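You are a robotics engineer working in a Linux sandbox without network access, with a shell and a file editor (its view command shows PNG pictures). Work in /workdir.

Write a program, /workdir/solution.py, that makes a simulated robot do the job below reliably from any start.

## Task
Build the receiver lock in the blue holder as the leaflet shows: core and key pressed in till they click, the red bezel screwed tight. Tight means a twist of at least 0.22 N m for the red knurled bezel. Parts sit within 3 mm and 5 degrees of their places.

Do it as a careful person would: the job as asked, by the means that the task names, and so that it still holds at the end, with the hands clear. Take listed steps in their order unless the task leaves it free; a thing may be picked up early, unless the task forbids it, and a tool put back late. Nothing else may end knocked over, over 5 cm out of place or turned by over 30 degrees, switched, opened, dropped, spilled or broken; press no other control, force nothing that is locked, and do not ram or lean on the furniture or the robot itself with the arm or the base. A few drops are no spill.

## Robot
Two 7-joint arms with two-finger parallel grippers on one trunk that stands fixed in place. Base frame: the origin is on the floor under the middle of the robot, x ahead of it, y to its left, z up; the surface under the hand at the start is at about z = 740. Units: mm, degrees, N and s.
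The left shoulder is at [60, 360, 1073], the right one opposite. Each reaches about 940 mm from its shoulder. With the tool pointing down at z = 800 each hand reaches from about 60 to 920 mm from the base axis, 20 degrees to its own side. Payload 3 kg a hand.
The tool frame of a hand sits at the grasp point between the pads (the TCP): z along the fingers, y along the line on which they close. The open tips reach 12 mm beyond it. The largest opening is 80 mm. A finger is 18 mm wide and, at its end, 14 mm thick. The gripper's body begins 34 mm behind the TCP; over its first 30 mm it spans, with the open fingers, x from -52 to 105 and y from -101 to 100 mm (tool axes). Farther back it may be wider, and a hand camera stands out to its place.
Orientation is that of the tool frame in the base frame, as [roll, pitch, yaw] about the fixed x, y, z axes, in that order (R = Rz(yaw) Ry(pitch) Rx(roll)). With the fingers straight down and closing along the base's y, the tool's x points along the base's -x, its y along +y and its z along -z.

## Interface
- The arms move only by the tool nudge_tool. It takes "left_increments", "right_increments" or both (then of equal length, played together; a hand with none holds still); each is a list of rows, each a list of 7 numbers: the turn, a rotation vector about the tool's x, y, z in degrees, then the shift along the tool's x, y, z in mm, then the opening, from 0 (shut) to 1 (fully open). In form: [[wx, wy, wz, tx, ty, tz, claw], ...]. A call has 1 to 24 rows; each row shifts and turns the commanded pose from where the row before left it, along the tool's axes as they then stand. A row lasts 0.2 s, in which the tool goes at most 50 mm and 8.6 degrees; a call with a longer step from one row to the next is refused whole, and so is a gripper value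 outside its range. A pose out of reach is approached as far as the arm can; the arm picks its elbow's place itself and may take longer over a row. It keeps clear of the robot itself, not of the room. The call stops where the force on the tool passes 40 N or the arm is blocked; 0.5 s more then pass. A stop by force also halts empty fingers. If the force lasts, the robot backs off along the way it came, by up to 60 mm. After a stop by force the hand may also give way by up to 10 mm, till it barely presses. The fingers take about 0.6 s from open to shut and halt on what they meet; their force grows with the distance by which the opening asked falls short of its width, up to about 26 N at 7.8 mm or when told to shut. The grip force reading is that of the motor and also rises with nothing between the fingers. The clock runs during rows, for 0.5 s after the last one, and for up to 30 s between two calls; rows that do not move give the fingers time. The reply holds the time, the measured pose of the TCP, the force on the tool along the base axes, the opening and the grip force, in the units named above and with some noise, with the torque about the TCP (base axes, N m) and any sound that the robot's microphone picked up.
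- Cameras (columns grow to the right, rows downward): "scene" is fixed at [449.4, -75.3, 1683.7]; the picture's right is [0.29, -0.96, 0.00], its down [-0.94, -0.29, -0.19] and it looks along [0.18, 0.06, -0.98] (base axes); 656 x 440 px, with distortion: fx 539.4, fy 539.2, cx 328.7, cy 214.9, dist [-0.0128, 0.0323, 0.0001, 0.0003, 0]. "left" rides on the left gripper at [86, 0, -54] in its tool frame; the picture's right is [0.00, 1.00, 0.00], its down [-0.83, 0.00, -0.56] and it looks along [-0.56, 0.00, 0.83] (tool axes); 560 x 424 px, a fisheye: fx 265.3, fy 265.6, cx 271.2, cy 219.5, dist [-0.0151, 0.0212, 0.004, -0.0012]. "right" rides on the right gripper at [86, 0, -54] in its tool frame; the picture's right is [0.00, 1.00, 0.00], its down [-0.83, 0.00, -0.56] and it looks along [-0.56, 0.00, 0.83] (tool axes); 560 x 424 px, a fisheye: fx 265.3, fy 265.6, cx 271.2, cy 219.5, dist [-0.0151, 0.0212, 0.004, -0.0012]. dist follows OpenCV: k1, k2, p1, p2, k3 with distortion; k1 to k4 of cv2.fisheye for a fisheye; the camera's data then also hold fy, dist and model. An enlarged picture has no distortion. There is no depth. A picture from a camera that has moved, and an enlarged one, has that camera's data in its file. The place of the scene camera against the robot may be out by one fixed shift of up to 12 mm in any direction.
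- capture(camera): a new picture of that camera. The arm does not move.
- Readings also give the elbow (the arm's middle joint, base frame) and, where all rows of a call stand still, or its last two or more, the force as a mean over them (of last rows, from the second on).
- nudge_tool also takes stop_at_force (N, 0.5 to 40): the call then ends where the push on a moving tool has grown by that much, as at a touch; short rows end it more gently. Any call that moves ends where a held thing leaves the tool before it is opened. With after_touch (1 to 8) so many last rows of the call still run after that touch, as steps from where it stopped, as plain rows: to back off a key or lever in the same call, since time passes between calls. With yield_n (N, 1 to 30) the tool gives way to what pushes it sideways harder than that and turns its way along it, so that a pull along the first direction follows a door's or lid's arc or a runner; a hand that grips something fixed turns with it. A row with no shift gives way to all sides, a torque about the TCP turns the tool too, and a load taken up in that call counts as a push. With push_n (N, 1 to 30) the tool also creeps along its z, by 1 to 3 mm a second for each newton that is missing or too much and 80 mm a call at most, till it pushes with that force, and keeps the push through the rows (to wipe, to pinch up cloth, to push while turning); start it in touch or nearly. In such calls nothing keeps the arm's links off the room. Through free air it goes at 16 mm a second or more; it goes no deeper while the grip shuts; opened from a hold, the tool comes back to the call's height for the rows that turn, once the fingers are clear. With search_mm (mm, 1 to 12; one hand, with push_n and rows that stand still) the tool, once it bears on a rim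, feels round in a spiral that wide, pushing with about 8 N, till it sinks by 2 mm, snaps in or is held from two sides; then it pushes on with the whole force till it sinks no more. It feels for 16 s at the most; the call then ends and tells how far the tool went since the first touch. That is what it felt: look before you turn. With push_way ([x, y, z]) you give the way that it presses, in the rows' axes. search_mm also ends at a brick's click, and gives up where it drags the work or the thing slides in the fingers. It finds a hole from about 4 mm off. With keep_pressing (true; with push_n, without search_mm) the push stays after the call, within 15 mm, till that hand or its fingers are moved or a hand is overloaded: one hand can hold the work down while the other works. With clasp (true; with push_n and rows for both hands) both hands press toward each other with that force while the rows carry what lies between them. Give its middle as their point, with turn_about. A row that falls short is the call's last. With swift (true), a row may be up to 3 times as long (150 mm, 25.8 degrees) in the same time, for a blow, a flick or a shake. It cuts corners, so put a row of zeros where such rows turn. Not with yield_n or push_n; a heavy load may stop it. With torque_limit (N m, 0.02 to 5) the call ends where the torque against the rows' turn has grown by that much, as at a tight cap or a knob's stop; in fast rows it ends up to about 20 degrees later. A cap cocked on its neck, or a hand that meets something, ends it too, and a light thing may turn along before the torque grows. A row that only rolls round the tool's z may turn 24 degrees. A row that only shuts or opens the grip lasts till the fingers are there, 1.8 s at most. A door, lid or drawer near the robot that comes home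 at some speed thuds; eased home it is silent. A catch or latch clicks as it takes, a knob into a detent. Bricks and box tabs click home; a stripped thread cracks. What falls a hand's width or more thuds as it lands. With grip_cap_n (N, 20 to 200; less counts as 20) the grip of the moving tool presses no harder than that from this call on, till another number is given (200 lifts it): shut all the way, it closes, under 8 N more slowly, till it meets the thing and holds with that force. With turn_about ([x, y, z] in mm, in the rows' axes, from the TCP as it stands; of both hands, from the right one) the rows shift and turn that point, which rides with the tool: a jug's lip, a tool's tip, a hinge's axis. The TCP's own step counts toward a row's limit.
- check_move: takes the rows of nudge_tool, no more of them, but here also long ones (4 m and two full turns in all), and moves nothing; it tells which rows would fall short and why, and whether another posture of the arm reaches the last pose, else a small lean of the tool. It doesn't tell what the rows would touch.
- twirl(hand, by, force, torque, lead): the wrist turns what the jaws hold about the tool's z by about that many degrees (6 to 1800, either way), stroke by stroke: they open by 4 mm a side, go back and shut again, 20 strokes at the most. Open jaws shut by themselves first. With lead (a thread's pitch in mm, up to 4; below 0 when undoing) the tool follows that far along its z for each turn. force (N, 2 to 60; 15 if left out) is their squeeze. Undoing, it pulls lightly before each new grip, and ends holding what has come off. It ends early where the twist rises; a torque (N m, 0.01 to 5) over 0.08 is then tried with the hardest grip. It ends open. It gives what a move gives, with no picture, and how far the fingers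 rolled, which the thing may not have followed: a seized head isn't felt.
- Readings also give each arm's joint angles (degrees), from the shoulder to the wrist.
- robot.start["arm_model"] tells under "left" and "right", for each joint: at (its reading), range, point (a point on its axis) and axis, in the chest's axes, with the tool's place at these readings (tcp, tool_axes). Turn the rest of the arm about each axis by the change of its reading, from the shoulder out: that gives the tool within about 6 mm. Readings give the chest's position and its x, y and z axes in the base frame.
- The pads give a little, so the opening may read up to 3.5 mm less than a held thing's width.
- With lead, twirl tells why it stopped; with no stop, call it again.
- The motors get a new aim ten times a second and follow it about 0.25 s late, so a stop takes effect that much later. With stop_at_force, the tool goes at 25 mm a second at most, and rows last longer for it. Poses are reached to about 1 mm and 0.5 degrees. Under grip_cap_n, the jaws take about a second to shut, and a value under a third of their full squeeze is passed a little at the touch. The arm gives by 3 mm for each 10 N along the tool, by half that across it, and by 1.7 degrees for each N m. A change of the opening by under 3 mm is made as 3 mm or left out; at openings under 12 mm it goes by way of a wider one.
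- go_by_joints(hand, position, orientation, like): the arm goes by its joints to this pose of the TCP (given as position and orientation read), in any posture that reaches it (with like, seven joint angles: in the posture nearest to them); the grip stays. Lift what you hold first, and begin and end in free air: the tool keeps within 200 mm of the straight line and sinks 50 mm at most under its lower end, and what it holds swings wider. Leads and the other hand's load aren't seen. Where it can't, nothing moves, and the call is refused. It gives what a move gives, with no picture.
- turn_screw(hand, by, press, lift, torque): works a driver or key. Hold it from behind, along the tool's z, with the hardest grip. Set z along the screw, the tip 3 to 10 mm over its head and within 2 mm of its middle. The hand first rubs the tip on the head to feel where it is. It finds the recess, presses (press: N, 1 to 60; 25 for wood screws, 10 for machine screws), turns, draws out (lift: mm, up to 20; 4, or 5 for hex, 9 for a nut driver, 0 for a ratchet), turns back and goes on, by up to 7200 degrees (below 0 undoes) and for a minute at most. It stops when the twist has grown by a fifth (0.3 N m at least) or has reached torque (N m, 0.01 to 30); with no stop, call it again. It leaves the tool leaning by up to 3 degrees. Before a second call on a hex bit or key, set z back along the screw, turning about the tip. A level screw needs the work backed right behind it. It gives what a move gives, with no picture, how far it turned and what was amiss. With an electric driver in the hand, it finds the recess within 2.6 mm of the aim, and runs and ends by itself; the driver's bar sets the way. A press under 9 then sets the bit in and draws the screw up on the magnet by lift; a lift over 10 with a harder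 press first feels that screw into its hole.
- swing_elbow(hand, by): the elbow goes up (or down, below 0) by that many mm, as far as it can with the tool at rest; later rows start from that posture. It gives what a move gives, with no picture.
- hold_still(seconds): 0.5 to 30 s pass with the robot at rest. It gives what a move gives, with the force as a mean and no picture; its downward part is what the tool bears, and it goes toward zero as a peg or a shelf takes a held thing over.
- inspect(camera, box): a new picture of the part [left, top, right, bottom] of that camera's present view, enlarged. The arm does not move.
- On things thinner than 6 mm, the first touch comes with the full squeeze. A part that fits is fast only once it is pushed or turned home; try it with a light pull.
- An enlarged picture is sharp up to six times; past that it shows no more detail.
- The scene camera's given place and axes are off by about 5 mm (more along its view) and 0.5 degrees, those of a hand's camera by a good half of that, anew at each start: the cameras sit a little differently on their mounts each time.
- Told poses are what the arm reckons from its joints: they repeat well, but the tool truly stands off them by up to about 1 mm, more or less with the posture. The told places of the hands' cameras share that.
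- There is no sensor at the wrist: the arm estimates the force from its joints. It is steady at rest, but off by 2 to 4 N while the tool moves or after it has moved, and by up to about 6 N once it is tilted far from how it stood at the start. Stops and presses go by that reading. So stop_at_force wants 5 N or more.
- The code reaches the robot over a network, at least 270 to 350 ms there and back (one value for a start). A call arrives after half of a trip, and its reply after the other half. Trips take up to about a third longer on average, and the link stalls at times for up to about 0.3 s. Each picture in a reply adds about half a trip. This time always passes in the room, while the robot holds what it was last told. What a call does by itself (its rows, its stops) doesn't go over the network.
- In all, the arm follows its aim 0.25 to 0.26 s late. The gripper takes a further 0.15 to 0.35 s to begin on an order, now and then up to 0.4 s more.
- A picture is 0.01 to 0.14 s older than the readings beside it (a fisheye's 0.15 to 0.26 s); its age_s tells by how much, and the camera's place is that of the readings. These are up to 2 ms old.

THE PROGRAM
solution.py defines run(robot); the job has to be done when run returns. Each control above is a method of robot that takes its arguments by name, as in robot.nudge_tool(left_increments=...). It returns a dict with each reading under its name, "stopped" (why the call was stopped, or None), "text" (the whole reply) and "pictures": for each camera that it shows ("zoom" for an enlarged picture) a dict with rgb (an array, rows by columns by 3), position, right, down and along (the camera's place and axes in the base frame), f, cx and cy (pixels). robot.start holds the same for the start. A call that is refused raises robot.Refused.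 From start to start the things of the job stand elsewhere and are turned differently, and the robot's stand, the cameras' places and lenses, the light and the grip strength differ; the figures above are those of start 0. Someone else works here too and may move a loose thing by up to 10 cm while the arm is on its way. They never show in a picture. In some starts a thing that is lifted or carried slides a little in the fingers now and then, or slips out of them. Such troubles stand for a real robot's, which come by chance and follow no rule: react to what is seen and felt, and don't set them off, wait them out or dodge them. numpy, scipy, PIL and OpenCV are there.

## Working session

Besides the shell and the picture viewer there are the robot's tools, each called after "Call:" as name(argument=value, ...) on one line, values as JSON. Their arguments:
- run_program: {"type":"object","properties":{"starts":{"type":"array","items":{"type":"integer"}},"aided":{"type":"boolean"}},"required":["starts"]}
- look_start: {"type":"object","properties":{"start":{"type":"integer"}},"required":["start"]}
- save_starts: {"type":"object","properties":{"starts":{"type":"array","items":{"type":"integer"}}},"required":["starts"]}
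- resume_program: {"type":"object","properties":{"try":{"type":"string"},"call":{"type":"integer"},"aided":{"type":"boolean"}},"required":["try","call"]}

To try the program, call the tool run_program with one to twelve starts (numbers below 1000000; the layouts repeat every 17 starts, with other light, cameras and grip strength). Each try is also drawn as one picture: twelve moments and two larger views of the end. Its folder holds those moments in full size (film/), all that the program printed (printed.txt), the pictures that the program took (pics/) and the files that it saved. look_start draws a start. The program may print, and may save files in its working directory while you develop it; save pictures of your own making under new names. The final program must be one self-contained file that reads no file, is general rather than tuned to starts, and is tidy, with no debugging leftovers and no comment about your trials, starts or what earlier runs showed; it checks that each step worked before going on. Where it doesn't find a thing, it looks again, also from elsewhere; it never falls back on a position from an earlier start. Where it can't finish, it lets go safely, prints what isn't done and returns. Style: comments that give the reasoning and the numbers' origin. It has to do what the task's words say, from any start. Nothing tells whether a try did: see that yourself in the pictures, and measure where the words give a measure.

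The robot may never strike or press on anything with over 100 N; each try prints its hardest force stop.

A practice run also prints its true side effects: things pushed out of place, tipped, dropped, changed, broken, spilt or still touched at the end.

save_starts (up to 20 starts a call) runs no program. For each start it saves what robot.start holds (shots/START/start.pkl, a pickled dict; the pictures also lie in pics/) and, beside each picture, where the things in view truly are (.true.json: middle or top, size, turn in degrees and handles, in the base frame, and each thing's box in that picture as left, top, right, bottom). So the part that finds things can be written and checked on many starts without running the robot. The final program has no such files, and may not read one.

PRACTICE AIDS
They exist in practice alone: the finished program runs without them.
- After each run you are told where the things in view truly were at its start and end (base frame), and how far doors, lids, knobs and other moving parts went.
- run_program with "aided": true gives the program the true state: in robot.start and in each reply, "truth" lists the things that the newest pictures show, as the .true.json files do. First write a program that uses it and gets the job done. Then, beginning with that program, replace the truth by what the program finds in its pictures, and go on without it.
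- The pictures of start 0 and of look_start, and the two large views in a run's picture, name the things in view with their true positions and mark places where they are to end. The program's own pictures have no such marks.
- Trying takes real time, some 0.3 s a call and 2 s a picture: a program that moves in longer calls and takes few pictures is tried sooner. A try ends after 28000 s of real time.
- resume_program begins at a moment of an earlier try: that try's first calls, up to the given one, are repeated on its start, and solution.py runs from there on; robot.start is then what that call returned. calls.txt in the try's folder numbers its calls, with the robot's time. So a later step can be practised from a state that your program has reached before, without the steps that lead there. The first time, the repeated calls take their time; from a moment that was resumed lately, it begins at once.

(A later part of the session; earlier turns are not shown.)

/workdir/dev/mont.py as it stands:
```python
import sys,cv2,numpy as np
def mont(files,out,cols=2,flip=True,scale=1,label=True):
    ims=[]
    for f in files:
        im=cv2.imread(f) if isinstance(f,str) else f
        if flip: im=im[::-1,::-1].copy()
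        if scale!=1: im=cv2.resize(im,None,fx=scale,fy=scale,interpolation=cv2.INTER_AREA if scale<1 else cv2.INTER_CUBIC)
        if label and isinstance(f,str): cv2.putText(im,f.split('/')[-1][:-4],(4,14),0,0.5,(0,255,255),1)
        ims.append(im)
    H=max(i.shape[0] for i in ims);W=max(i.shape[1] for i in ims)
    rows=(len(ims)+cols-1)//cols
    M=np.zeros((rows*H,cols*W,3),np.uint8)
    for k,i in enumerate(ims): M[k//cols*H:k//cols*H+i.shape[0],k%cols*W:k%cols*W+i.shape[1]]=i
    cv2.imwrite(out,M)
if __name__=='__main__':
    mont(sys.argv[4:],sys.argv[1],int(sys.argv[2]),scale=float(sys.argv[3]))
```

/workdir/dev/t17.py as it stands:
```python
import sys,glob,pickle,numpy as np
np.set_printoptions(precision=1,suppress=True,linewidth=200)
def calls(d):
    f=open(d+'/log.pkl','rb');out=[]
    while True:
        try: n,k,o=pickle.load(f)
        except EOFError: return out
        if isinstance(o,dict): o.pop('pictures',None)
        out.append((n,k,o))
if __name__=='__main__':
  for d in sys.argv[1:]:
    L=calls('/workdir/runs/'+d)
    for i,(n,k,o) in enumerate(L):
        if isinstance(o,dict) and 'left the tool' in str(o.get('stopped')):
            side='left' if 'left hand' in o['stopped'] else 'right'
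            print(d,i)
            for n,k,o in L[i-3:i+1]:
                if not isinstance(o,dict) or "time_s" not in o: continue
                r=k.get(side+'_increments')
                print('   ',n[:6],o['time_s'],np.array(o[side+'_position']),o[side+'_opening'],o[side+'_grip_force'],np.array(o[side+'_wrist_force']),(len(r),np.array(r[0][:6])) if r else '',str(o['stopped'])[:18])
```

```bash
cd /workdir/dev; cat p8_job.py p9_dev.py; cat s.py v.sh off.py rec.py
```

```text
# ----------------------------------------------------------------------------
# The job
# ----------------------------------------------------------------------------


class Job(Scene):
    """Builds the lock, part by part."""

    def __init__(self, robot):
        super().__init__(robot)
        self.builder = self.arms[0]  # the arm that last worked on the lock
        self.fast = set()  # the parts that have clicked or were screwed tight

    # -- taking

    def seatings(self, arm, part, grips):
        """For each grip: the cost of building the part in by it, and the best turn of the seat."""
        period = part.shape.period
        rolls = np.array([[turn(Z, roll - (0 if period else heading(grip.pose[:3, 1])))
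                           for roll in range(0, 360, period or 15)] for grip in grips])
        tools = (self.seat(part) @ rolls @ np.array([grip.pose for grip in grips])[:, None])
        # Grips that differ only by a turn about a round part's axis give the same tool poses.
        tools, back = np.unique(tools.reshape(-1, 4, 4).round(4) + 0.0, axis=0, return_inverse=True)
        steep = np.flatnonzero(tools[:, 2, 2] < -0.75)
        costs = np.full(len(tools), np.inf)
        if len(steep):
            low, high = (shift(z=z) @ tools[steep] for z in (part.guided - 2, part.mouth + 45))
            joints, strain = arm.strain(np.vstack([low, high]))
            gap = room(low, grips[0].width + 6, self.things(part.name), limit=1)
            costs[steep] = strain.reshape(2, -1).max(axis=0) + np.where(gap > 0.2, 0, np.inf) \
                + 8 * (1 + low[:, 2, 2]) + np.abs(joints[:len(low), 6] - arm.joints[6]) / 400
        costs = costs[back.ravel()].reshape(len(grips), -1)
        return costs.min(axis=1), rolls[np.arange(len(grips)), costs.argmin(axis=1)]

    def seatable(self, arm, part, pose):
        """The grips by which this arm could build the part in."""
        grips = building_grips(part, pose)
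        return [Grip(grip.pose, grip.width, grip.cost + cost)
                for grip, cost in zip(grips, self.seatings(arm, part, grips)[0]) if cost < np.inf]

    def choose(self, part):
        """An arm and a grip: to build the part in, else to hand it over, else to lay it nearer."""
        pose, things = self.world[part.name][1], self.things(part.name)

        def best(options):
            options = [(grip.cost, k, arm, grip) for k, (arm, grip) in enumerate(options) if grip]
            return min(options)[2:] if options else None

        def first(arm, grips, wanted=lambda grip: True):
            return arm, next(filter(wanted, with_room(part, pose, grips, things)), None)

        final = {arm: self.seatable(arm, part, pose) for arm in self.arms}
        choice = best(first(arm, reachable(arm, pose, [
            grip for grip in final[arm] if (pose @ grip.pose)[2, 2] < -0.7])) for arm in self.arms)
        if choice and choice[1].cost < 6:
            return choice
        grips = lifting_grips(part, pose)
        grips = {arm: reachable(arm, pose, grips) for arm in self.arms}
        if abs(part.hold[2][0]) > 45 or pose[2, 2] < 0.8:
            choice = best(first(arm, grips[arm], lambda grip, arm=arm: beside(
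                final[arm.other], grip.pose, grip.width)) for arm in self.arms
                if final[arm.other]) or choice
        choice = choice or best(first(arm, grips[arm]) for arm in self.arms)
        if not choice:
            raise Trouble(f"there is no way to take the {part.name}")
        return choice

    def close_in(self, arm, part, grip):
        """Come along the fingers' axis to the grip, looking twice on the way, and close."""
        shape, pose = self.world[part.name]
        arm.set_opening(max(grip.opening, min(grip.opening + 20, 45)))
        views = []
        for back, go in ((70, arm.travel), (30, arm.move)):
            go(pose @ grip.pose @ shift(z=-back))
            views.append(arm.photograph(apply(pose, shape.middle), shape.radius + 8))
            dump("aim", self, views=views, part=part, truth=truth(arm, part.name))
            pose = self.see_again(part, views)
            if back == 70:
                arm.set_opening(grip.opening)
        goal = pose @ grip.pose
        arm.sneak(goal, -goal[:3, 2], 22, 13, 6, 2.5, 0)
        log("at grip", (inverse(goal) @ arm.pose)[:3, 3], arm.force)
        held = inverse(arm.pose) @ pose
        arm.set_opening(BOOT_GRIP if shape is BOOT else 0)
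        log("closed", arm.opening, arm.readings[arm.side + "_grip_force"], arm.force)
        if not (arm.is_gripping and grip.width - 4 < arm.opening < grip.width + 1.5):
            arm.set_opening(grip.opening)
            raise Trouble(f"the fingers didn't close on the {part.name}")
        held[1, 3] -= apply(held, grip.pose[2, 3] * Z)[1]  # closing has brought it to the middle
        arm.held = (shape, held)
        del self.world[part.name]

    def pick_up(self, part):
        for other in PARTS:  # the fingers may have to pass close by the neighbours
            if other.name in set(self.world) - set(self.built) - self.examined - {part.name} \
                    and gap_between(self.world[part.name], self.world[other.name]) < 22:
                with suppress(Moved):
                    self.examine(other)
        arm, grip = self.choose(part)
        log("pick", part.name, arm.side, grip.cost, grip.opening, grip.pose[:3, 3], grip.pose[:3, 2])
        arm.other.park()
        pose = self.world[part.name][1]
        self.close_in(arm, part, grip)
        up = pose[:3, 2] if pose[2, 2] > 0.99 else Z  # the key has to be drawn along its slot
        if arm.feel_along(30 * up, 15, stride=5):
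            self.world[part.name] = (part.shape, arm.pose @ arm.held[1])
            arm.let_go()
            raise Trouble(f"the {part.name} is caught")

    def hand_over(self, giver, part):
        """Pass the part to the other hand; False if there is no way to."""
        taker, held = giver.other, giver.held[1]
        grips = beside(self.seatable(taker, part, giver.pose @ held), inverse(held), giver.opening + 1)
        plan = grips and meeting(giver, taker, grips, self.things())
        if not plan:
            return False
        log("meet", plan[0][:3, 3], plan[0][:3, 2], plan[1].cost, (plan[0] @ held @ plan[1].pose)[:3, 2])
        giver.travel(plan[0])
        self.see_held(giver, part)
        if difference(part.shape, held, giver.held[1]) > 3:
            raise Trouble(f"the {part.name} has slid")
        # A round part's own frame is set anew at each look; the grip goes by the one before.
        pose = giver.pose @ giver.held[1] @ turn(Z, 0 if part.shape.period else
                                                 heading((inverse(giver.held[1]) @ held)[:3, 0]))
        self.world[part.name] = (part.shape, pose)
        try:
            self.close_in(taker, part, plan[1])
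        finally:
            self.world.pop(part.name, None)
        giver.let_go()
        giver.park()
        return True

    def set_down(self, arm, part):
        """Put the part on the table where both hands reach it.

        The fingers point down, or lean so that the part lands as it can rest, if the hand has
        room for that.
        """
        shape, held = arm.held
        axis = (DOWN @ held)[:3, 2]
        lean = angle_between(axis, Z)
        tips = [apply(pose, FINGER.skin) for pose in finger_poses(np.eye(4), arm.opening)]
        for angle in (min((stance - lean for stance in part.stances), key=abs), 0):
            tool = turn(unit(np.cross(Z, axis)), angle) @ DOWN
            lowest = apply(tool, np.vstack([apply(held, shape.skin), *tips]))[:, 2].min()
            if abs(angle) < 40 and apply(tool, HAND.skin)[:, 2].min() > lowest + 12:
                break
        pose = shift(*-apply(tool @ held, shape.middle)[:2], TABLE_Z - lowest) @ tool @ held
        things = self.things("table")
        spots = np.array([shift(x, y) for x in range(440, 620, 30) for y in range(-120, 121, 30)])
        free = clearance(spots, apply(pose, shape.skin[::8]), things, limit=45)
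        spot = spots[np.argmax(free - np.hypot(spots[:, 0, 3] - 540, spots[:, 1, 3]) / 20)]
        tools = np.array([spot @ turn(Z, yaw) @ pose @ inverse(held) for yaw in range(0, 360, 20)])
        joints, strain = arm.strain(tools)
        strain += np.abs(joints - arm.joints).max(axis=1) / 150
        strain[room(tools, arm.opening + 8, things) < 5] = np.inf
        tool = tools[strain.argmin()]
        log("set down", part.name, tool[:3, 3], tool[:3, 2], angle)
        arm.other.park()
        arm.travel(shift(z=20) @ tool)
        arm.feel(shift(z=4) @ tool, 8, stride=3)
        arm.feel_along(-5 * Z, 6, stride=0.7)
        self.world[part.name] = (shape, arm.pose @ held)
        arm.let_go()

    def pass_on(self, arm, part):
        """Bring the held part one step nearer to being built in."""
        self.see_held(arm, part)
        grip = Grip(inverse(arm.held[1]), arm.opening)
        cost, roll = self.seatings(arm, part, [grip])
        lean = angle_between(-grip.pose[:3, 2], Z)
        log("seating", cost[0], lean)
        if cost[0] < np.inf and min(abs(lean - wanted) for wanted in part.hold[2]) < 9:
            self.insert(arm, part, roll[0])
        elif not self.hand_over(arm, part):
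            self.set_down(arm, part)
            self.vary()

    # -- building in

    def line_up(self, arm, part, roll):
        """Bring the part over its seat, measuring both in the same pictures.

        Returns the pose of the tool at which the part would be in its seat.
        """
        seated = self.seat(part) @ roll @ inverse(arm.held[1])
        arm.travel(shift(z=part.mouth + 45) @ seated)
        views = []
        for radius in (75, part.shape.radius + 20):
            if views:
                arm.sneak(shift(z=part.mouth) @ seated, Z, 20, 14, 9)
            mouth = apply(shift(z=part.mouth) @ self.seat(part), part.shape.middle * (part.name == "pin"))
            views.append(arm.photograph((middle_of(arm.outline()[3]) + mouth) / 2, radius))
            old = arm.held[1]
            self.see_held(arm, part, views[-1])
            if difference(part.shape, old, arm.held[1]) > 3:
                raise Trouble(f"the {part.name} has slid")
            views[-1].screens.append((part.shape, views[-1].tool @ arm.held[1]))
            self.see_lock(views)
            shot(views[-1], [self.world[n] for n in ("holder", *self.built)], "target")
            seated = self.seat(part) @ roll @ inverse(arm.held[1])
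        arm.sneak(shift(z=part.mouth) @ seated, Z, 6, 3.5, 2)
        log("lined up", apply(arm.pose @ arm.held[1], 0 * Z) - self.seat(part)[:3, 3] - part.mouth * Z, turn_of(arm.pose @ inverse(seated)), arm.force)
        return seated

    def insert(self, arm, part, roll):
        arm.other.park()
        self.builder, clicks = arm, arm.clicks
        seated = self.line_up(arm, part, roll)

        def height():
            return arm.pose[2, 3] - seated[2, 3]

        # The part goes down to its seat, or till the fingers are about to touch the lock.
        heights = np.arange(0, part.mouth, 0.5)
        gaps = room([shift(z=z) @ seated for z in heights], arm.opening + 1, self.things(), limit=1)
        stop = max(heights[gaps < 1].max(initial=0) + 0.5, part.lowest)
        for stride in (1.5, 0.7):  # the second go makes sure that a touch was one
            if not arm.feel_along((stop - height()) * Z, 7, stride):
                break
        log("lowered", stop, arm.pose[:3, 3] - seated[:3, 3], arm.force)
        stuck = max(stop + 2, part.guided)
        if height() > stuck and part.name not in ("pin", "boot"):
            reply = arm.nudge(arm.still(2), push_n=7, search_mm=2.5, push_way=(-arm.pose[2, :3]).tolist())
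            log("SEARCHED", arm.pose[:3, 3] - seated[:3, 3], arm.force, reply["text"][-300:])
        if height() > stuck:
            arm.feel_along((part.mouth + 25 - height()) * Z, 20, stride=4)
            raise Trouble(f"the {part.name} didn't go in")
        if part.name in ("shell", "pin", "bezel"):
            arm.feel_along(-(height() + 2) * Z, 6, stride=0.6)
            log("down", arm.pose[:3, 3] - seated[:3, 3], arm.force)
        if part.name in ("core", "key"):
            # Each step adds 5 N. A click takes up to about 25 N; after it, 10 N seat the part.
            for _ in range(16):
                log("press", arm.pose[2, 3], arm.force, arm.clicks - clicks)
                if arm.force[2] > (9 if arm.clicks > clicks else 31) \
                        or arm.feel_along(-1.5 * Z, 30, stride=0.75):
                    break
            if arm.clicks > clicks:
                self.fast.add(part.name)
            log("pressed", arm.pose[:3, 3] - seated[:3, 3], arm.force)
        arm.relax()
        self.put_in(part, self.seat(part))
        arm.let_go()

    def stand_over(self, poses, opening):
        """Bring an empty hand 35 mm over the easiest of these poses; returns arm and pose."""
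        poses, costs = np.array(poses), []
        for arm in self.arms:
            joints, strain = arm.strain(np.vstack([poses, poses @ shift(z=-35)]))
            costs.append((strain + np.abs(joints - arm.joints).max(axis=1) / 200).reshape(2, -1).max(axis=0))
        costs = np.where(room(poses, opening, self.things(), limit=1) < 0.5, np.inf, costs)
        costs += 8 * (1 + poses[:, 2, 2])
        if costs.min() == np.inf:
            raise Trouble("neither hand can get to the lock")
        side, k = np.unravel_index(costs.argmin(), costs.shape)
        self.builder = arm = self.arms[side]
        arm.other.park()
        arm.set_opening(opening)
        arm.travel(shift(z=35) @ poses[k])
        return arm, poses[k]

    def push_pin(self, distance):
        """Slide the pin along the rests with the shut fingers till its shoulder meets the shell.

        The holder would slide at about 15 N, so the push ends at 7 N.
        """
        holder = self.world["holder"][1]
        end = apply(inverse(holder) @ self.world["pin"][1], PIN.high * Z)[0]
        # The fingertips stay 3 mm over the rail; their sides start 5 mm behind the pin's head.
        arm, start = self.stand_over([holder @ shift(end + 8.6 + 5, 0, 34) @ turn(Y, lean)
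                                      @ turn(Z, yaw) @ DOWN for yaw in (0, 180)
                                      for lean in (0, -15, 15)], 0)
        way = -holder[:3, 0]
        arm.sneak(start, Z, 12, 4, 0)
        arm.feel(shift(*(max(distance, 1) * way)) @ start, 8)
        arm.feel(shift(*((distance + 9) * way)) @ start, 7, stride=0.5)
        log("pushed", distance, (arm.pose - start)[:3, 3] @ way, arm.force)
        arm.move(shift(*(-5 * way)) @ arm.pose)
        arm.withdraw(60)
        arm.set_opening(FULL_OPENING)

    def tighten(self, part):
        """Screw the bezel down its thread, which has a pitch of 2 mm, till it is tight."""
        axis = self.home(part)
        height = (inverse(axis) @ self.world["bezel"][1])[2, 3] + part.hold[0]
        arm, start = self.stand_over([axis @ grip_pose(height, part.hold[1], roll, 0)
                                      for roll in range(0, 360, 20)], 46)
        arm.sneak(start, Z, 20)
        view = arm.photograph(axis[:3, 3], 45)
        self.see_lock([view])
        start = self.home(part) @ inverse(axis) @ start
        arm.sneak(start, Z, 13, 8, 3.5, 0)
        for _ in range(3):
            reply = arm.call("twirl", hand=arm.side, by=900, force=20, torque=BEZEL_TORQUE, lead=2)
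            log("twirl", reply["fingers rolled"], reply["strokes"], arm.pose[:3, 3] - start[:3, 3], arm.force, arm.opening)
            if reply["stopped"]:
                break
        if "torque asked" in (reply["stopped"] or ""):
            self.fast.add(part.name)
        arm.let_go()

    def advance(self, part):
        """Whether the part, as it was just seen, is home; if not, do the next thing that it needs."""
        pose = self.world[part.name][1]
        off = inverse(self.home(part)) @ pose
        height = off[2, 3]
        log("advance", off[:3, 3], angle_between(off[:3, 2], Z))
        in_line = math.hypot(*off[:2, 3]) < 3.5 and angle_between(off[:3, 2], Z) < 5 and height > -9
        # Heights are seen to about 1 mm, the plunger's in its bore less well. A barrel whose lugs
        # have missed their notches stands 4 mm too high.
        if in_line and height < {"pin": 2, "plunger": 9, "barrel": 2}.get(part.name, 3) \
                and (part.name in self.fast or part.name not in ("core", "bezel", "key")):
            roll = heading(off[:3, 0]) if part.shape.period else 0
            self.put_in(part, self.home(part) @ turn(Z, roll))
            return True
        self.examined.discard(part.name)
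        self.fast.discard(part.name)
        if in_line and part.name == "pin" and height < PIN_STROKE + 12:
            self.put_in(part, pose)
            self.push_pin(height)
        elif in_line and part.name == "bezel" and height < 6.5:
            self.put_in(part, pose)
            self.tighten(part)
        else:  # it is still loose, or it is taken out to be put in anew
            self.pick_up(part)
        return False

    # -- the whole

    def vary(self):
        """See to it that the next try isn't the same as the last."""
        self.troubles += 1
        for arm in self.arms:
            arm.whim = 0.35 * turn(Z, 137.5 * self.troubles)[:3, 0]

    def recover(self, part):
        """Get clear after a trouble, and note what has left the fingers."""
        self.vary()
        for arm in sorted(self.arms, key=lambda arm: bool(arm.held)):
            if arm.held and not arm.is_gripping:
                if math.dist((arm.pose @ arm.held[1])[:2, 3], self.seat(part)[:2, 3]) < 10:
                    self.put_in(part, self.seat(part))  # it may have fallen into its place
                arm.held = None
            if arm.room(arm.pose)[0] < 12:
                arm.feel(arm.pose @ shift(z=-40), 20, stride=5)

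    def build(self, part):
        """Take the steps that the part's state calls for till it is built in, or give up."""
        limit, stale = self.troubles + 14, "holder" not in self.world
        for arm in self.arms:
            arm.whim = 0 * X
        for _ in range(80):
            carrier = next((arm for arm in self.arms if arm.held), None)
            try:
                for arm in self.arms:
                    if arm.mount is MOUNT:
                        arm.calibrate()
                if stale or not (carrier or part.name in self.world):
                    self.survey(part)
                    stale = False
                elif carrier:
                    self.pass_on(carrier, part)
                elif part.name in self.built:
                    self.review(self.builder, part)
                elif part.name not in self.examined:
                    self.examine(part)
                elif self.advance(part):
                    return True
            except Trouble as trouble:
                print(f"{part.name}: {trouble}")
                log("TROUBLE", truth(self.arms[0], part.name, True))
                stale = stale or isinstance(trouble, Moved)
                with suppress(Trouble):
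                    self.recover(part)
            if self.troubles >= limit:
                break
        return False

    def clear_hands(self, part):
        """Put down what is still held and take both hands out of the way."""
        for arm in self.arms:
            for _ in range(4):
                try:
                    if arm.held:
                        self.set_down(arm, part)
                    arm.park()
                    break
                except Trouble:
                    with suppress(Trouble):
                        self.recover(part)


def run(robot):
    job = Job(robot)
    for k, part in enumerate(PARTS):
        log("=====", part.name, job.arms[0].readings["time_s"]); checkpoint(job, part.name)
        if not job.build(part):
            print("Not built in:", ", ".join(left.name for left in PARTS[k:]))
            break
    else:
        print("The lock is built.")
    job.clear_hands(part)
import time as _time, pickle as _pickle
_T0=_time.time(); _N=[0]
def log(*a):
    print(f"[{_time.time()-_T0:4.0f}]",*[round(float(x),2) if isinstance(x,float) else x for x in a])
def shot(view,items,tag,only=99):
    im=(255*(view.rgb[...,::-1]/255.)**0.7).astype(np.uint8)
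    for n,(sh,pose) in enumerate(items[:only]):
        P,T=view.edges_of(sh,pose,[i for i in items if i[0] is not sh])
        for u in view.project(apply(pose,P)): cv2.circle(im,(int(u[0]*16),int(u[1]*16)),10,(0,255,0) if n==0 else (255,160,0),-1,cv2.LINE_AA,4)
    _N[0]+=1; cv2.imwrite(f"s{_N[0]:03d}_{tag}.jpg",im); print(f"    s{_N[0]:03d}_{tag} c{CALLS[0]}")
CALLS=[0]
def truth(arm,name,fresh=False):
    if 'truth' not in arm.readings: return ''
    T=arm.call('capture',camera='scene')['truth'] if fresh else arm.readings['truth']
    return [(t['centre'],t['tilt'],t['yaw']) for t in T if t['name'].endswith(name)]
class _P(_pickle.Pickler):
    def persistent_id(s,o):
        if isinstance(o,Shape):
            for k,v in globals().items():
                if v is o: return ('S',k)
            if o is TABLE[0]: return ('T',0)
            if o is UNSEEN[0]: return ('U',0)
        if isinstance(o,Part): return ('P',PARTS.index(o))
        if isinstance(o,np.ndarray) and o.ndim==3 and o.dtype==np.uint8:
            return ('I',cv2.imencode('.jpg',o,[1,98,cv2.IMWRITE_JPEG_SAMPLING_FACTOR,cv2.IMWRITE_JPEG_SAMPLING_FACTOR_444])[1].tobytes())
        if isinstance(o,View):
            return ('V',(o.lens,o.pose,o.screens,{k:getattr(o,k) for k in('tool','grey') if hasattr(o,k)}))
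class _U(_pickle.Unpickler):
    def persistent_load(s,p):
        k,v=p
        if k=='S': return globals()[v]
        if k=='T': return TABLE[0]
        if k=='U': return UNSEEN[0]
        if k=='P': return PARTS[v]
        if k=='I': return cv2.imdecode(np.frombuffer(v,np.uint8),1)
        if k=='V':
            w=View(*v[:3]); w.__dict__.update(v[3]); return w
_D=[0]
def dump(tag,job,**o):
    _D[0]+=1
    _P(open(f'd{_D[0]:03d}_{tag}.pkl','wb')).dump(dict(world=job.world,built=job.built,shot=_N[0],**o))
def undump(f): return _U(open(f,'rb')).load()
def checkpoint(job,name):
    _P(open(name+'.pkl','wb')).dump(({k:v for k,v in vars(job).items() if k not in('arms','builder')},job.arms.index(job.builder),[(a.mount,a.claw,a.held,a.lens) for a in job.arms])); log('SAVED',name,'calls',CALLS[0])
"""one line per run, then its troubles"""
import sys,glob,re
for n in sys.argv[1:]:
  for d in sorted(glob.glob(f'/workdir/runs/{n}_start*'),key=lambda d:int(d.split('start')[1])):
    try: L=open(d+'/out.txt').read().splitlines()
    except OSError: continue
    done=any('lock is built' in l for l in L)
    print(d.split('/')[-1],'BUILT' if done else 'FAILED',[l for l in L if l.startswith('[')][-1][:6])
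    last=None;k=0
    for i,l in enumerate(L):
        if re.match(r'(shell|pin|plunger|barrel|core|boot|bezel|key): |Traceback|Not built|\w+Error',l) or re.search('SEARCHED|SLID|thud|crack',l):
            l=re.sub(r'^\[ *\d+\]','',l)[:110]
            if l==last: k+=1; continue
            if k: print('      x',k+1); k=0
            print('   ',i+1,l); last=l
    if k: print('      x',k+1)
#!/bin/bash
# compact view of a run's log
cut -c1-${W:-190} runs/$1/out.txt | grep -v '^    s' | grep -v hint | grep -v '] at ' | grep -v swung | grep -v SAVED
"""offline helpers for dumps"""
import main,glob,numpy as np,sys
from main import *
np.set_printoptions(precision=2,suppress=True,linewidth=170)
main.GRIPPED_BOOT=BOOT
LOG=[]
main.dump=lambda *a,**k:None
realshot=main.shot
main.shot=lambda *a,**k:None
main.log=lambda *a:LOG.append(a)
def scene(d):
    s=Job.__new__(Job); s.world=dict(d['world']); s.built=dict(d['built']); s.examined=set(); s.troubles=0; s.doubts=0; s.arms=[]
    for v in d.get('views',[]):
        if not any(x[0] is PALM for x in v.screens): v.screens.insert(0,(PALM,v.tool))
    return s
def dumps(pat,tag):
    for f in sorted(glob.glob(f'/workdir/runs/{pat}/d*_{tag}.pkl')): yield f[14:-4],undump(f)
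import pickle,os,copy,time
class Rec:
    """records every call and reply (without pixels) for offline work"""
    def __init__(s,robot):
        s._r=robot; s.n=0; s.start=robot.start; s.Refused=robot.Refused; s._f=open('log.pkl','wb'); s._put('start',{},robot.start); s.t0=time.time()
    def _put(s,n,k,o):
        import cv2
        if isinstance(o,dict):
            o=dict(o); o['pictures']={c:{**p,'rgb':cv2.imencode('.jpg',p['rgb'],[1,97,cv2.IMWRITE_JPEG_SAMPLING_FACTOR,cv2.IMWRITE_JPEG_SAMPLING_FACTOR_444])[1]} for c,p in o.get('pictures',{}).items()}
        pickle.dump((n,k,o),s._f); s._f.flush()
    def __getattr__(s,n):
        f=getattr(s._r,n)
        def g(**k):
            s.n+=1
            import main; main.CALLS[0]=s.n
            try: o=f(**k)
            except s.Refused as e: s._put(n,k,str(e)); raise
            s._put(n,k,o); return o
        return g
def load(d):
    import cv2
    out=[];f=open(os.path.join(d,'log.pkl'),'rb')
    while True:
        try: n,k,o=pickle.load(f)
        except EOFError: return out
        if isinstance(o,dict):
            for p in o['pictures'].values(): p['rgb']=cv2.imdecode(p['rgb'],1)
        out.append((n,k,o))
def quiet():
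    import sys,numpy as np
    np.set_printoptions(precision=2,suppress=True,linewidth=160)
    sys.stdout=open('out.txt','w',buffering=1)
```

```bash
cd /workdir; for s in 1 2 3 6 9 10 13 15; do echo "== $s"; awk '/===== key/{f=1} f' runs/022_start$s/out.txt | grep -E "held|SLID|lined|lowered|SEARCH|pressed|key:|pick|closed|aim" | grep -v '^    s' | cut -c1-170; done; ls dev
```

```text
== 1
== 2
[1276] pick key right 0.32 15.8 [ 0.  0. 47.] [ 0.  0. -1.]
[1283] aim 0.69 0.69 122.1 [-0.07 -1.46  2.35] [ 0.65 -0.25 -0.21]
[1285] aim 0.66 0.68 99.15 [ 0.1  -2.04  0.98] [ 0.    0.36 -0.4 ]
[1289] closed 5.4 28.8 [1.  0.8 1.6]
[1292] held 0.56 0.47 [ 0.09 -0.08  0.21] [-0.19 -0.79 -0.66] 5.4 29.2
[1296] held 0.42 0.39 [-0.52  0.01  0.85] [-0.27  1.7   0.67] 5.4 28.9
[1309] held 0.52 0.39 [-1.5  -0.    1.46] [-0.03 -1.02  0.28] 5.4 29.3
[1326] lined up [ 0.04 -0.21  2.67] [-0.26  0.03  0.06] [1.  1.3 1.3]
[1336] lowered 4 [ 0.66 -0.08 21.88] [0.8 1.6 1.4]
[1356] call nudge_tool right 969.5 snap stopped in row 2 (right hand): it sank and bears again, or is held from two sides; the commanded pose is now t
[1356] SEARCHED [-0.24 -2.68  1.38] [0.5 0.4 2.2] the right tool went since the first touch: [-0.8, -2.6, -20.6]
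stopped in row 2 (right hand): it sank and bears again, or is held from two sides; the commanded pose is now the measured one
[1373] pressed [ 0.46 -2.68  1.38] [-2.8 -0.7 11.9]
== 3
[1157] pick key left 0.04 15.8 [ 0.  0. 47.] [ 0.  0. -1.]
[1163] aim 0.65 0.65 130.08 [ 0.05  0.42 -1.15] [0.39 2.17 0.19]
[1166] aim 0.68 0.74 104.73 [0.18 0.73 0.99] [ 0.17 -0.09 -0.03]
[1171] closed 5.2 36.6 [-0.2  2.9  3.5]
[1173] held 0.67 0.61 [0.   0.07 0.33] [ 0.08 -1.33 -0.39] 5.2 35.7
[1176] held 0.54 0.51 [ 0.32 -0.11 -0.16] [ 0.06 -0.58  0.28] 5.2 35.7
[1188] held 0.67 0.6 [ 0.36  0.14 -0.23] [-0.21  0.14 -0.13] 5.2 36.1
[1205] lined up [-0.17 -0.36  1.96] [ 0.08 -0.02  0.22] [-0.2  0.8  2.1]
[1217] lowered 4 [-0.18  0.18  5.16] [1.2 0.2 5.3]
[1236] pressed [-0.48  0.08  1.16] [-0.1  1.5 11.8]
== 6
[1076] pick key right 0.01 15.8 [ 0.  0. 47.] [ 0.  0. -1.]
[1081] aim 0.61 0.62 123.76 [ 0.98 -0.83  2.77] [1.09 1.23 0.42]
[1084] aim 0.62 0.62 125.53 [ 0.79 -0.44  0.38] [ 0.19 -1.56 -0.9 ]
[1090] closed 5.2 38.9 [1.  0.5 1.8]
[1093] held 0.67 0.69 [ 1.   -0.22  1.1 ] [ 0.09 -1.4   0.38] 5.2 39.6
[1099] held 0.65 0.68 [-0.39  0.07  0.2 ] [-0.04  0.47 -0.43] 5.2 39.1
[1113] held 0.68 0.67 [-0.88  0.05  1.11] [-0.04  0.12 -0.06] 5.2 38.5
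[1132] lined up [-0.06 -0.16  2.34] [ 0.22 -0.32 -0.04] [-1.   0.2  0.5]
[1143] lowered 4 [ 0.77 -0.45  5.54] [-0.6 -2.5  4.8]
[1162] pressed [ 0.87 -0.05  1.44] [-0.6 -1.9  9.7]
== 9
[1143] pick key right 0.08 15.8 [ 0.  0. 47.] [ 0.  0. -1.]
[1150] aim 0.63 0.63 119.86 [ 1.19 -0.74  1.04] [-0.99 -1.49 -0.3 ]
[1152] aim 0.66 0.67 90.39 [-0.46 -1.19  2.81] [1.8  1.17 0.4 ]
[1157] closed 5.5 21.2 [-1.9  1.7 -1.7]
[1160] held 0.68 0.67 [ 0.15 -0.19  0.85] [ 0.28 -0.36  0.05] 5.5 21.0
[1166] held 0.57 0.54 [-0.14  0.03  0.08] [-0.25  0.64  0.2 ] 5.5 21.3
[1180] held 0.57 0.53 [-0.36  0.04  0.41] [ 0.06 -0.18 -0.11] 5.5 21.4
[1198] lined up [0.61 0.04 1.81] [-0.09 -0.29  0.2 ] [-2.2 -0.3 -1.6]
[1220] lowered 4 [-0.44 -0.09  5.  ] [-1.3  1.6  2. ]
[1239] pressed [-0.24 -0.09  0.9 ] [-3.4 -2.2  9.1]
== 10
[1410] pick key left 0.01 15.8 [ 0.  0. 47.] [ 0.  0. -1.]
[1417] aim 0.69 0.69 118.25 [0.67 0.58 2.9 ] [ 0.29 -1.08  0.64]
[1420] aim 0.71 0.75 98.66 [-1.01  0.45 -0.86] [ 0.28  1.13 -1.12]
[1426] closed 5.5 28.0 [ 1.5 -0.1  0.6]
[1429] held 0.66 0.63 [-0.46  0.05  0.12] [-0.09 -1.47 -0.2 ] 5.5 28.0
[1436] held 0.47 0.44 [-0.43  0.04  0.3 ] [ 0.14  0.13 -0.39] 5.5 28.0
[1450] held 0.57 0.54 [ 0.53 -0.12 -0.35] [ 0.24  0.16 -0.11] 5.5 28.1
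[1469] lined up [-0.18 -0.41  2.01] [-0.23  0.19  0.13] [-0.3  0.2  0.9]
[1480] lowered 4 [-0.32 -0.02  5.01] [-0.1 -0.2  4.9]
[1500] pressed [-0.32  0.08  0.91] [-3.   1.2  9.2]
== 13
[1299] pick key right 0.1 15.8 [ 0.  0. 47.] [ 0.  0. -1.]
[1306] aim 0.65 0.65 119.35 [ 0.62 -0.09  1.92] [ 0.39 -1.06  0.35]
[1309] aim 0.64 0.66 99.43 [-0.15 -0.41  1.86] [ 1.73  0.54 -0.19]
[1313] closed 5.4 26.2 [ 0.1  0.5 -0.4]
[1316] held 0.66 0.67 [ 0.7  -0.12  0.68] [-0.1  -1.05 -0.25] 5.4 26.0
[1321] held 0.53 0.5 [-0.29 -0.12  0.52] [-0.28  2.27  0.49] 5.4 25.9
[1334] held 0.58 0.53 [ 0.12  0.14 -0.31] [ 0.11 -1.78 -0.58] 5.4 25.8
[1350] lined up [0.45 0.76 1.51] [-0.03 -0.1  -0.22] [0.4 0.3 0.7]
[1362] lowered 4 [-0.23  0.78  7.71] [-1.8  0.4  4.9]
[1387] pressed [0.07 0.78 1.41] [-3.6 -1.1  9.6]
== 15
[1201] pick key right 0.1 15.8 [ 0.  0. 47.] [ 0.  0. -1.]
[1208] aim 0.56 0.56 125.72 [-1.5   1.76  1.17] [-0.39  1.46  1.41]
[1210] aim 0.65 0.71 132.8 [ 1.28 -4.92  3.95] [-0.55 -1.92 -0.96]
[1214] closed 5.4 32.7 [-1.9 -1.4  1.1]
[1218] held 0.56 0.53 [-0.52  0.27  0.37] [-0.88 -3.77  0.7 ] 5.4 32.8
[1221] held 0.41 0.48 [-0.18 -0.1   1.51] [-0.04  2.58  0.39] 5.4 32.8
[1221] SLID [-3.58 -0.13  3.09] [0.29 1.43 0.16]
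key: the key has slid
[1223] held 0.57 0.53 [ 0.59  0.01 -0.38] [-0.23 -0.38  0.24] 5.4 32.8
[1225] held 0.57 0.48 [0.09 0.01 0.06] [ 0.02  0.74 -0.14] 5.4 33.4
[1236] held 0.54 0.45 [-0.   -0.01 -0.08] [ 0.09 -0.46  0.07] 5.4 33.9
[1253] lined up [-0.24  0.55  2.01] [-0.1   0.17 -0.37] [-1.1  0.   2. ]
[1267] lowered 4 [0.3  0.55 6.71] [-2.3 -2.3  7.1]
[1288] pressed [0.8  0.25 0.71] [-2.8 -1.  12.2]
__pycache__
build.py
e1.py
e2.py
e3.py
ed.py
exp.py
go.py
lib0.py
main.py
meas.py
models_dev.py
mont.py
off.py
p1_geometry.py
p2_models.py
p3_vision.py
p4_search.py
p5_arm.py
p6_grips.py
p7_scene.py
p8_job.py
p9_dev.py
parts_dev.py
r14.sh
rec.py
s.py
sv.py
t1.py
t10.py
t11.py
t12.py
t13.py
t14.py
t15.py
t16.py
t17.py
t18.py
t19.py
t2.py
t20.py
t21.py
t22.py
t23.py
t24.py
t25.py
t3.py
t4.py
t5.py
t6.py
t7.py
t8.py
t9.py
v.sh
x1.py
x2.py
x3.py
x4.py
```

```bash
cd /workdir; for s in 2 15 6; do awk '/===== key/{f=1} f' runs/022_start$s/out.txt | grep '^    s' | tr '\n' ' '; echo; done; cat dev/t23.py; cat dev/models_dev.py | head -80
```

```text
    s095_examine c418     s096_examine c418     s097_aim c422     s098_aim c425     s099_held c433     s100_held c435     s101_target c435     s102_held c439     s103_target c439     s104_review c456 
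    s099_examine c422     s100_examine c422     s101_aim c426     s102_aim c429     s103_held c437     s104_held c439     s105_held c441     s106_held c443     s107_target c443     s108_held c447     s109_target c447     s110_review c464 
    s079_aim c325     s080_aim c328     s081_held c336     s082_held c339     s083_target c339     s084_held c343     s085_target c343     s086_review c359 
from off import *
from t17 import calls
import re
# in-hand and aim estimates against the truth
for run in sorted(glob.glob('/workdir/runs/022_start*')):
    L=calls(run); txt=open(run+'/out.txt').read()
    C={int(a):int(b) for a,b in re.findall(r's(\d+)_\w+ c(\d+)',txt)}
    for tag in ('aim','held'):
      for f,d in dumps(run.split('/')[-1],tag):
        part=d['part']
        if part.name!=sys.argv[1]: continue
        c=C.get(d['shot']+1)
        if not c: continue
        T=[t for t in L[c][2].get('truth',[]) if t['name'].endswith(part.name)]
        if not T: continue
        v=d['views'][-1]
        pose=v.tool@d['old'] if tag=='held' else d['world'][part.name][1]
        e=apply(pose,part.shape.middle)-T[0]['centre']
        print(f,'prior err (tool axes)',v.tool[:3,:3].T@e,'ax',v.tool[:3,:3].T@pose[:3,2],round(angle_between(pose[:3,2],Z)-T[0]['tilt'],1),round(wrap(heading(pose[:3,2])+90-T[0]['yaw'],180),1))
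import sys; sys.path.insert(0,'/workdir/dev')
from main import *
ACROSS=frame(Y,Z,X)
def holder(p):
    c=p['c']
    def vee(x): return Solid([(-p['vw'],p['h']),(p['vw'],p['h']),(p['vw'],p['vt']),(p['vi'],p['vt']),(0,p['vb']),(-p['vi'],p['vt']),(-p['vw'],p['vt'])],(x-p['vd'],x+p['vd']),ACROSS)
    a,b,A,B,g=p['a'],p['b'],p['A'],p['B'],p['g']
    return Shape([block(-p['L'],p['L'],-p['W'],p['W'],0,p['h'],1.5,blunt=True),block(c-A,c+A,-B,B,p['h'],p['fl']),
      Solid([(c+A,g),(c+A,B),(c-A,B),(c-A,-B),(c+A,-B),(c+A,-g),(c+a,-g),(c+a,-b),(c-a,-b),(c-a,b),(c+a,b),(c+a,g)],(p['fl'],p['top'])),
      vee(p['v1']),vee(p['v2']),block(p['v2']+p['vd'],p['r1'],-p['rw'],p['rw'],p['h'],p['rt'])],1.5)
HP=dict(L=102.5,W=45,h=14,c=-57.5,a=19,b=16,A=24,B=21,g=10.5,fl=20,top=30,v1=2.5,v2=47.5,vd=3,vw=15,vi=12.5,vt=32,vb=19.5,r1=100.5,rw=7,rt=18)
def overlay(view,items,s=1,slip=0,gamma=0.7):
    im=(255*(view.rgb[...,::-1]/255.)**gamma).astype(np.uint8)
    im=cv2.resize(im,None,fx=s,fy=s,interpolation=cv2.INTER_CUBIC)
    for sh,pose in items:
        P,T=view.edges_of(sh,pose,[i for i in items if i[0] is not sh])
        for u in view.project(apply(pose,P)+slip):
            u=(u+.5)*s-.5; cv2.circle(im,(int(u[0]*16),int(u[1]*16)),12,(0,255,0),-1,cv2.LINE_AA,4)
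    return im
def fit_dims(build,par,free,obs,rounds=4,width=(0.8,0.5,0.3,0.25,0.25,0.25),trust=(20,10),slip=0.4):
    """obs: list of [pose,views]; alternates pose fits with a joint step over the dimensions"""
    par=dict(par)
    for it in range(rounds):
        sh=build(par); w=width[min(it,len(width)-1)]
        sh2={k:build({**par,k:par[k]+0.05}) for k in free}
        H=np.eye(len(free))/1.0**2; g=np.zeros(len(free)); shares=[]
        for o in obs:
            f=fit_shape(sh,o[0],o[1],reach=max(w,1.0),finest=w,trust=trust,slip=slip); o[0]=f.pose; shares.append(f.share)
            n=len(o[1]); Js=[];rs=[];ws=[]
            for i,v in enumerate(o[1]):
                P,T=v.edges_of(sh,f.pose); W=apply(f.pose,P)
                ways,gap,mer,ln=v.match(W+f.slips[i],T@f.pose[:3,:3].T,w)
                J=np.zeros((len(P),len(free)+6+3*n)); wl=ways@f.pose[:3,:3]
                from scipy.spatial import cKDTree
                eye=apply(inverse(f.pose),v.eye)
                def alle(s):
                    out=[s_.edges(sh.spacing)[:,:6] for s_ in s.solids]
                    r,z,dr,dz,nr,nz=s.flanks.T
                    cosine=(r-nz*(eye[2]-z)/nr)/max(math.hypot(eye[0],eye[1]),1e-6)
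                    for side in (-1,1):
                        a=math.atan2(eye[1],eye[0])+side*np.arccos(np.clip(cosine,-1,1)); c,s_=np.cos(a),np.sin(a)
                        out.append(np.stack([r*c,r*s_,z,dr*c,dr*s_,dz],1))
                    return np.vstack(out)
                for j,k in enumerate(free):
                    s=sh2[k]
                    if not hasattr(s,'cache'): s.cache=np.vstack([s_.edges(sh.spacing)[:,:6] for s_ in s.solids])
                    out=[s.cache]
                    r,z,dr,dz,nr,nz=s.flanks.T
                    cosine=(r-nz*(eye[2]-z)/nr)/max(math.hypot(eye[0],eye[1]),1e-6)
                    for side in (-1,1):
                        a=math.atan2(eye[1],eye[0])+side*np.arccos(np.clip(cosine,-1,1)); c,s_=np.cos(a),np.sin(a)
                        out.append(np.stack([r*c,r*s_,z,dr*c,dr*s_,dz],1))
                    E=np.vstack(out); _,ix=cKDTree(np.hstack([E[:,:3],3*E[:,3:]])).query(np.hstack([P,3*T]))
                    d=E[ix,:3]-P; tm=unit(E[ix,3:]+T); d-=tm*(d*tm).sum(1,keepdims=True)
                    J[:,j]=np.clip((d*wl).sum(1)/0.05,-1.5,1.5)
                m=len(free); J[:,m:m+3]=np.cross(W-apply(f.pose,sh.middle),ways); J[:,m+3:m+6]=ways; J[:,m+6+3*i:m+9+3*i]=ways
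                Js.append(J);rs.append(gap);ws.append(mer*ln/(1+(gap/(0.7*w))**2)/w**2)
            J=np.vstack(Js);r=np.concatenate(rs);ww=np.concatenate(ws)
            A=J.T@(J*ww[:,None]);b=J.T@(ww*r);m=len(free)
            A[m:,m:]+=np.diag([10]*3+[1/np.max(trust[1])**2]*3+[1/slip**2]*(3*n)); b[m+6:]-=f.slips.ravel()/slip**2
            K=A[:m,m:]@np.linalg.inv(A[m:,m:]); H+=A[:m,:m]-K@A[m:,:m]; g+=b[:m]-K@b[m:]
        d=np.linalg.solve(H,g)
        for k,x in zip(free,d): par[k]=round(float(par[k]+np.clip(1.3*x,-1,1)),2)
        print(it,np.round(np.mean(shares),3),{k:par[k] for k in free})
    return par

SHAPES=dict(holder=HOLDER,board=BOARD,leaflet=LEAFLET,shell=SHELL,pin=PIN,plunger=PLUNGER,barrel=BARREL,core=CORE,boot=BOOT,bezel=BEZEL,key=KEY)
```

```bash
cd /workdir; python3 dev/mont.py /tmp/m.png 4 0.7 runs/022_start2/s09[789]*.jpg runs/022_start2/s102*.jpg runs/022_start15/s10[1234]*.jpg; python3 dev/t23.py key | cut -c1-200
```

```text
022_start10/d113_aim prior err (tool axes) [-0.2  0.5  0.6] ax [ 0.  0. -1.] -0.3 1.0
022_start10/d114_aim prior err (tool axes) [ 0.3  1.  -2.3] ax [-0. -0. -1.] -1.4 -4.2
022_start10/d115_held prior err (tool axes) [ 0.3 -0.6 -0.9] ax [ 0. -0. -1.] -0.2 -6.5
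022_start10/d116_held prior err (tool axes) [ 0.4 -0.3 -0.7] ax [ 0. -0. -1.] -0.6 -2.1
022_start10/d118_held prior err (tool axes) [-0.1  0.4 -0.8] ax [ 0. -0. -1.] -0.8 80.9
022_start11/d114_aim prior err (tool axes) [-0.3  0.  -0.3] ax [ 0. -0. -1.] -0.1 1.7
022_start11/d115_aim prior err (tool axes) [ 1.1  1.1 -2.3] ax [-0. -0. -1.] 1.3 0.5
022_start11/d116_held prior err (tool axes) [ 2.1 -0.3 -3.3] ax [-0.  0. -1.] 0.6 -33.9
022_start11/d117_held prior err (tool axes) [ 3.4  0.6 -7.7] ax [ 0. -0. -1.] -4.3 84.8
022_start11/d119_held prior err (tool axes) [ 4.4 -0.  -4.4] ax [-0.  0. -1.] -2.5 -39.1
022_start13/d101_aim prior err (tool axes) [ 0.2 -0.   1.3] ax [-0.  0. -1.] 0.9 12.8
022_start13/d102_aim prior err (tool axes) [ 0.4 -0.5 -0.7] ax [ 0.  0. -1.] -0.3 12.1
022_start13/d103_held prior err (tool axes) [ 0.6  0.4 -2. ] ax [-0. -0. -1.] 0.4 -21.9
022_start13/d104_held prior err (tool axes) [ 1.5  0.  -1.8] ax [ 0. -0. -1.] -1.8 66.7
022_start13/d106_held prior err (tool axes) [ 1.4 -0.1 -1. ] ax [-0. -0. -1.] -0.5 22.0
022_start15/d102_aim prior err (tool axes) [-0.2 -0.1  0.3] ax [-0.  0. -1.] 0.5 3.9
022_start15/d103_aim prior err (tool axes) [-2.   1.5 -0.7] ax [-0. -0. -1.] 2.0 8.5
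022_start15/d104_held prior err (tool axes) [ 3.5 -0.3 -4.4] ax [-0.  0. -1.] -0.7 20.8
022_start15/d105_held prior err (tool axes) [ 3.2  0.1 -4.3] ax [ 0.1 -0.  -1. ] -2.2 -32.0
022_start15/d106_held prior err (tool axes) [-0.4 -0.1 -1.2] ax [ 0. -0. -1.] -0.9 -62.1
022_start15/d107_held prior err (tool axes) [ 0.   0.4 -2. ] ax [ 0. -0. -1.] -1.4 -59.3
022_start15/d109_held prior err (tool axes) [ 0.3 -0.2 -1.3] ax [ 0. -0. -1.] 0.7 -83.8
022_start2/d099_aim prior err (tool axes) [ 0.8 -0.5 -0.6] ax [ 0. -0. -1.] 0.4 2.8
022_start2/d100_aim prior err (tool axes) [ 2.2 -0.6 -3. ] ax [ 0. -0. -1.] 0.8 12.3
022_start2/d101_held prior err (tool axes) [ 4.1 -0.9 -4.1] ax [-0.  0. -1.] 0.4 10.6
022_start2/d102_held prior err (tool axes) [ 4.5 -0.1 -4.3] ax [ 0. -0. -1.] -0.6 40.1
022_start2/d104_held prior err (tool axes) [ 4.   0.1 -2.7] ax [-0. -0. -1.] -0.6 -46.5
022_start3/d088_aim prior err (tool axes) [-0.8 -0.4 -1. ] ax [ 0.  0. -1.] -1.4 24.1
022_start3/d089_aim prior err (tool axes) [-0.4 -0.3  0.1] ax [-0. -0. -1.] 0.7 3.3
022_start3/d090_held prior err (tool axes) [ 0.6 -0.3 -0.9] ax [-0.  0. -1.] 0.6 -0.1
022_start3/d091_held prior err (tool axes) [ 0.8 -0.3 -0.7] ax [ 0.  0. -1.] -0.7 30.2
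022_start3/d093_held prior err (tool axes) [ 0.8  0.  -0. ] ax [ 0.  0. -1.] -1.7 86.0
022_start6/d083_aim prior err (tool axes) [ 0.5 -0.2 -0.3] ax [ 0.  0. -1.] 0.3 -2.4
022_start6/d084_aim prior err (tool axes) [ 1.3 -0.9 -3.2] ax [ 0. -0. -1.] 1.7 -14.8
022_start6/d085_held prior err (tool axes) [ 2.5 -1.3 -3.7] ax [-0.  0. -1.] -0.1 -18.4
022_start6/d086_held prior err (tool axes) [ 3.7  0.2 -1.9] ax [ 0.  0. -1.] -1.8 1.2
022_start6/d088_held prior err (tool axes) [ 2.5  1.  -2.3] ax [ 0.  0. -1.] -0.1 86.4
022_start9/d089_aim prior err (tool axes) [-0.5  0.   1. ] ax [-0.  0. -1.] 0.8 -3.2
022_start9/d090_aim prior err (tool axes) [ 0.2 -1.1 -0.1] ax [ 0.  0. -1.] -0.6 18.6
022_start9/d091_held prior err (tool axes) [ 1.9 -0.5 -2.5] ax [ 0.  0. -1.] 0.6 -15.9
022_start9/d092_held prior err (tool axes) [ 2.  -0.3 -1.5] ax [ 0.  0. -1.] -0.3 -48.4
022_start9/d094_held prior err (tool axes) [ 1.8 -0.3 -1.4] ax [ 0.  0. -1.] -0.7 51.2
```

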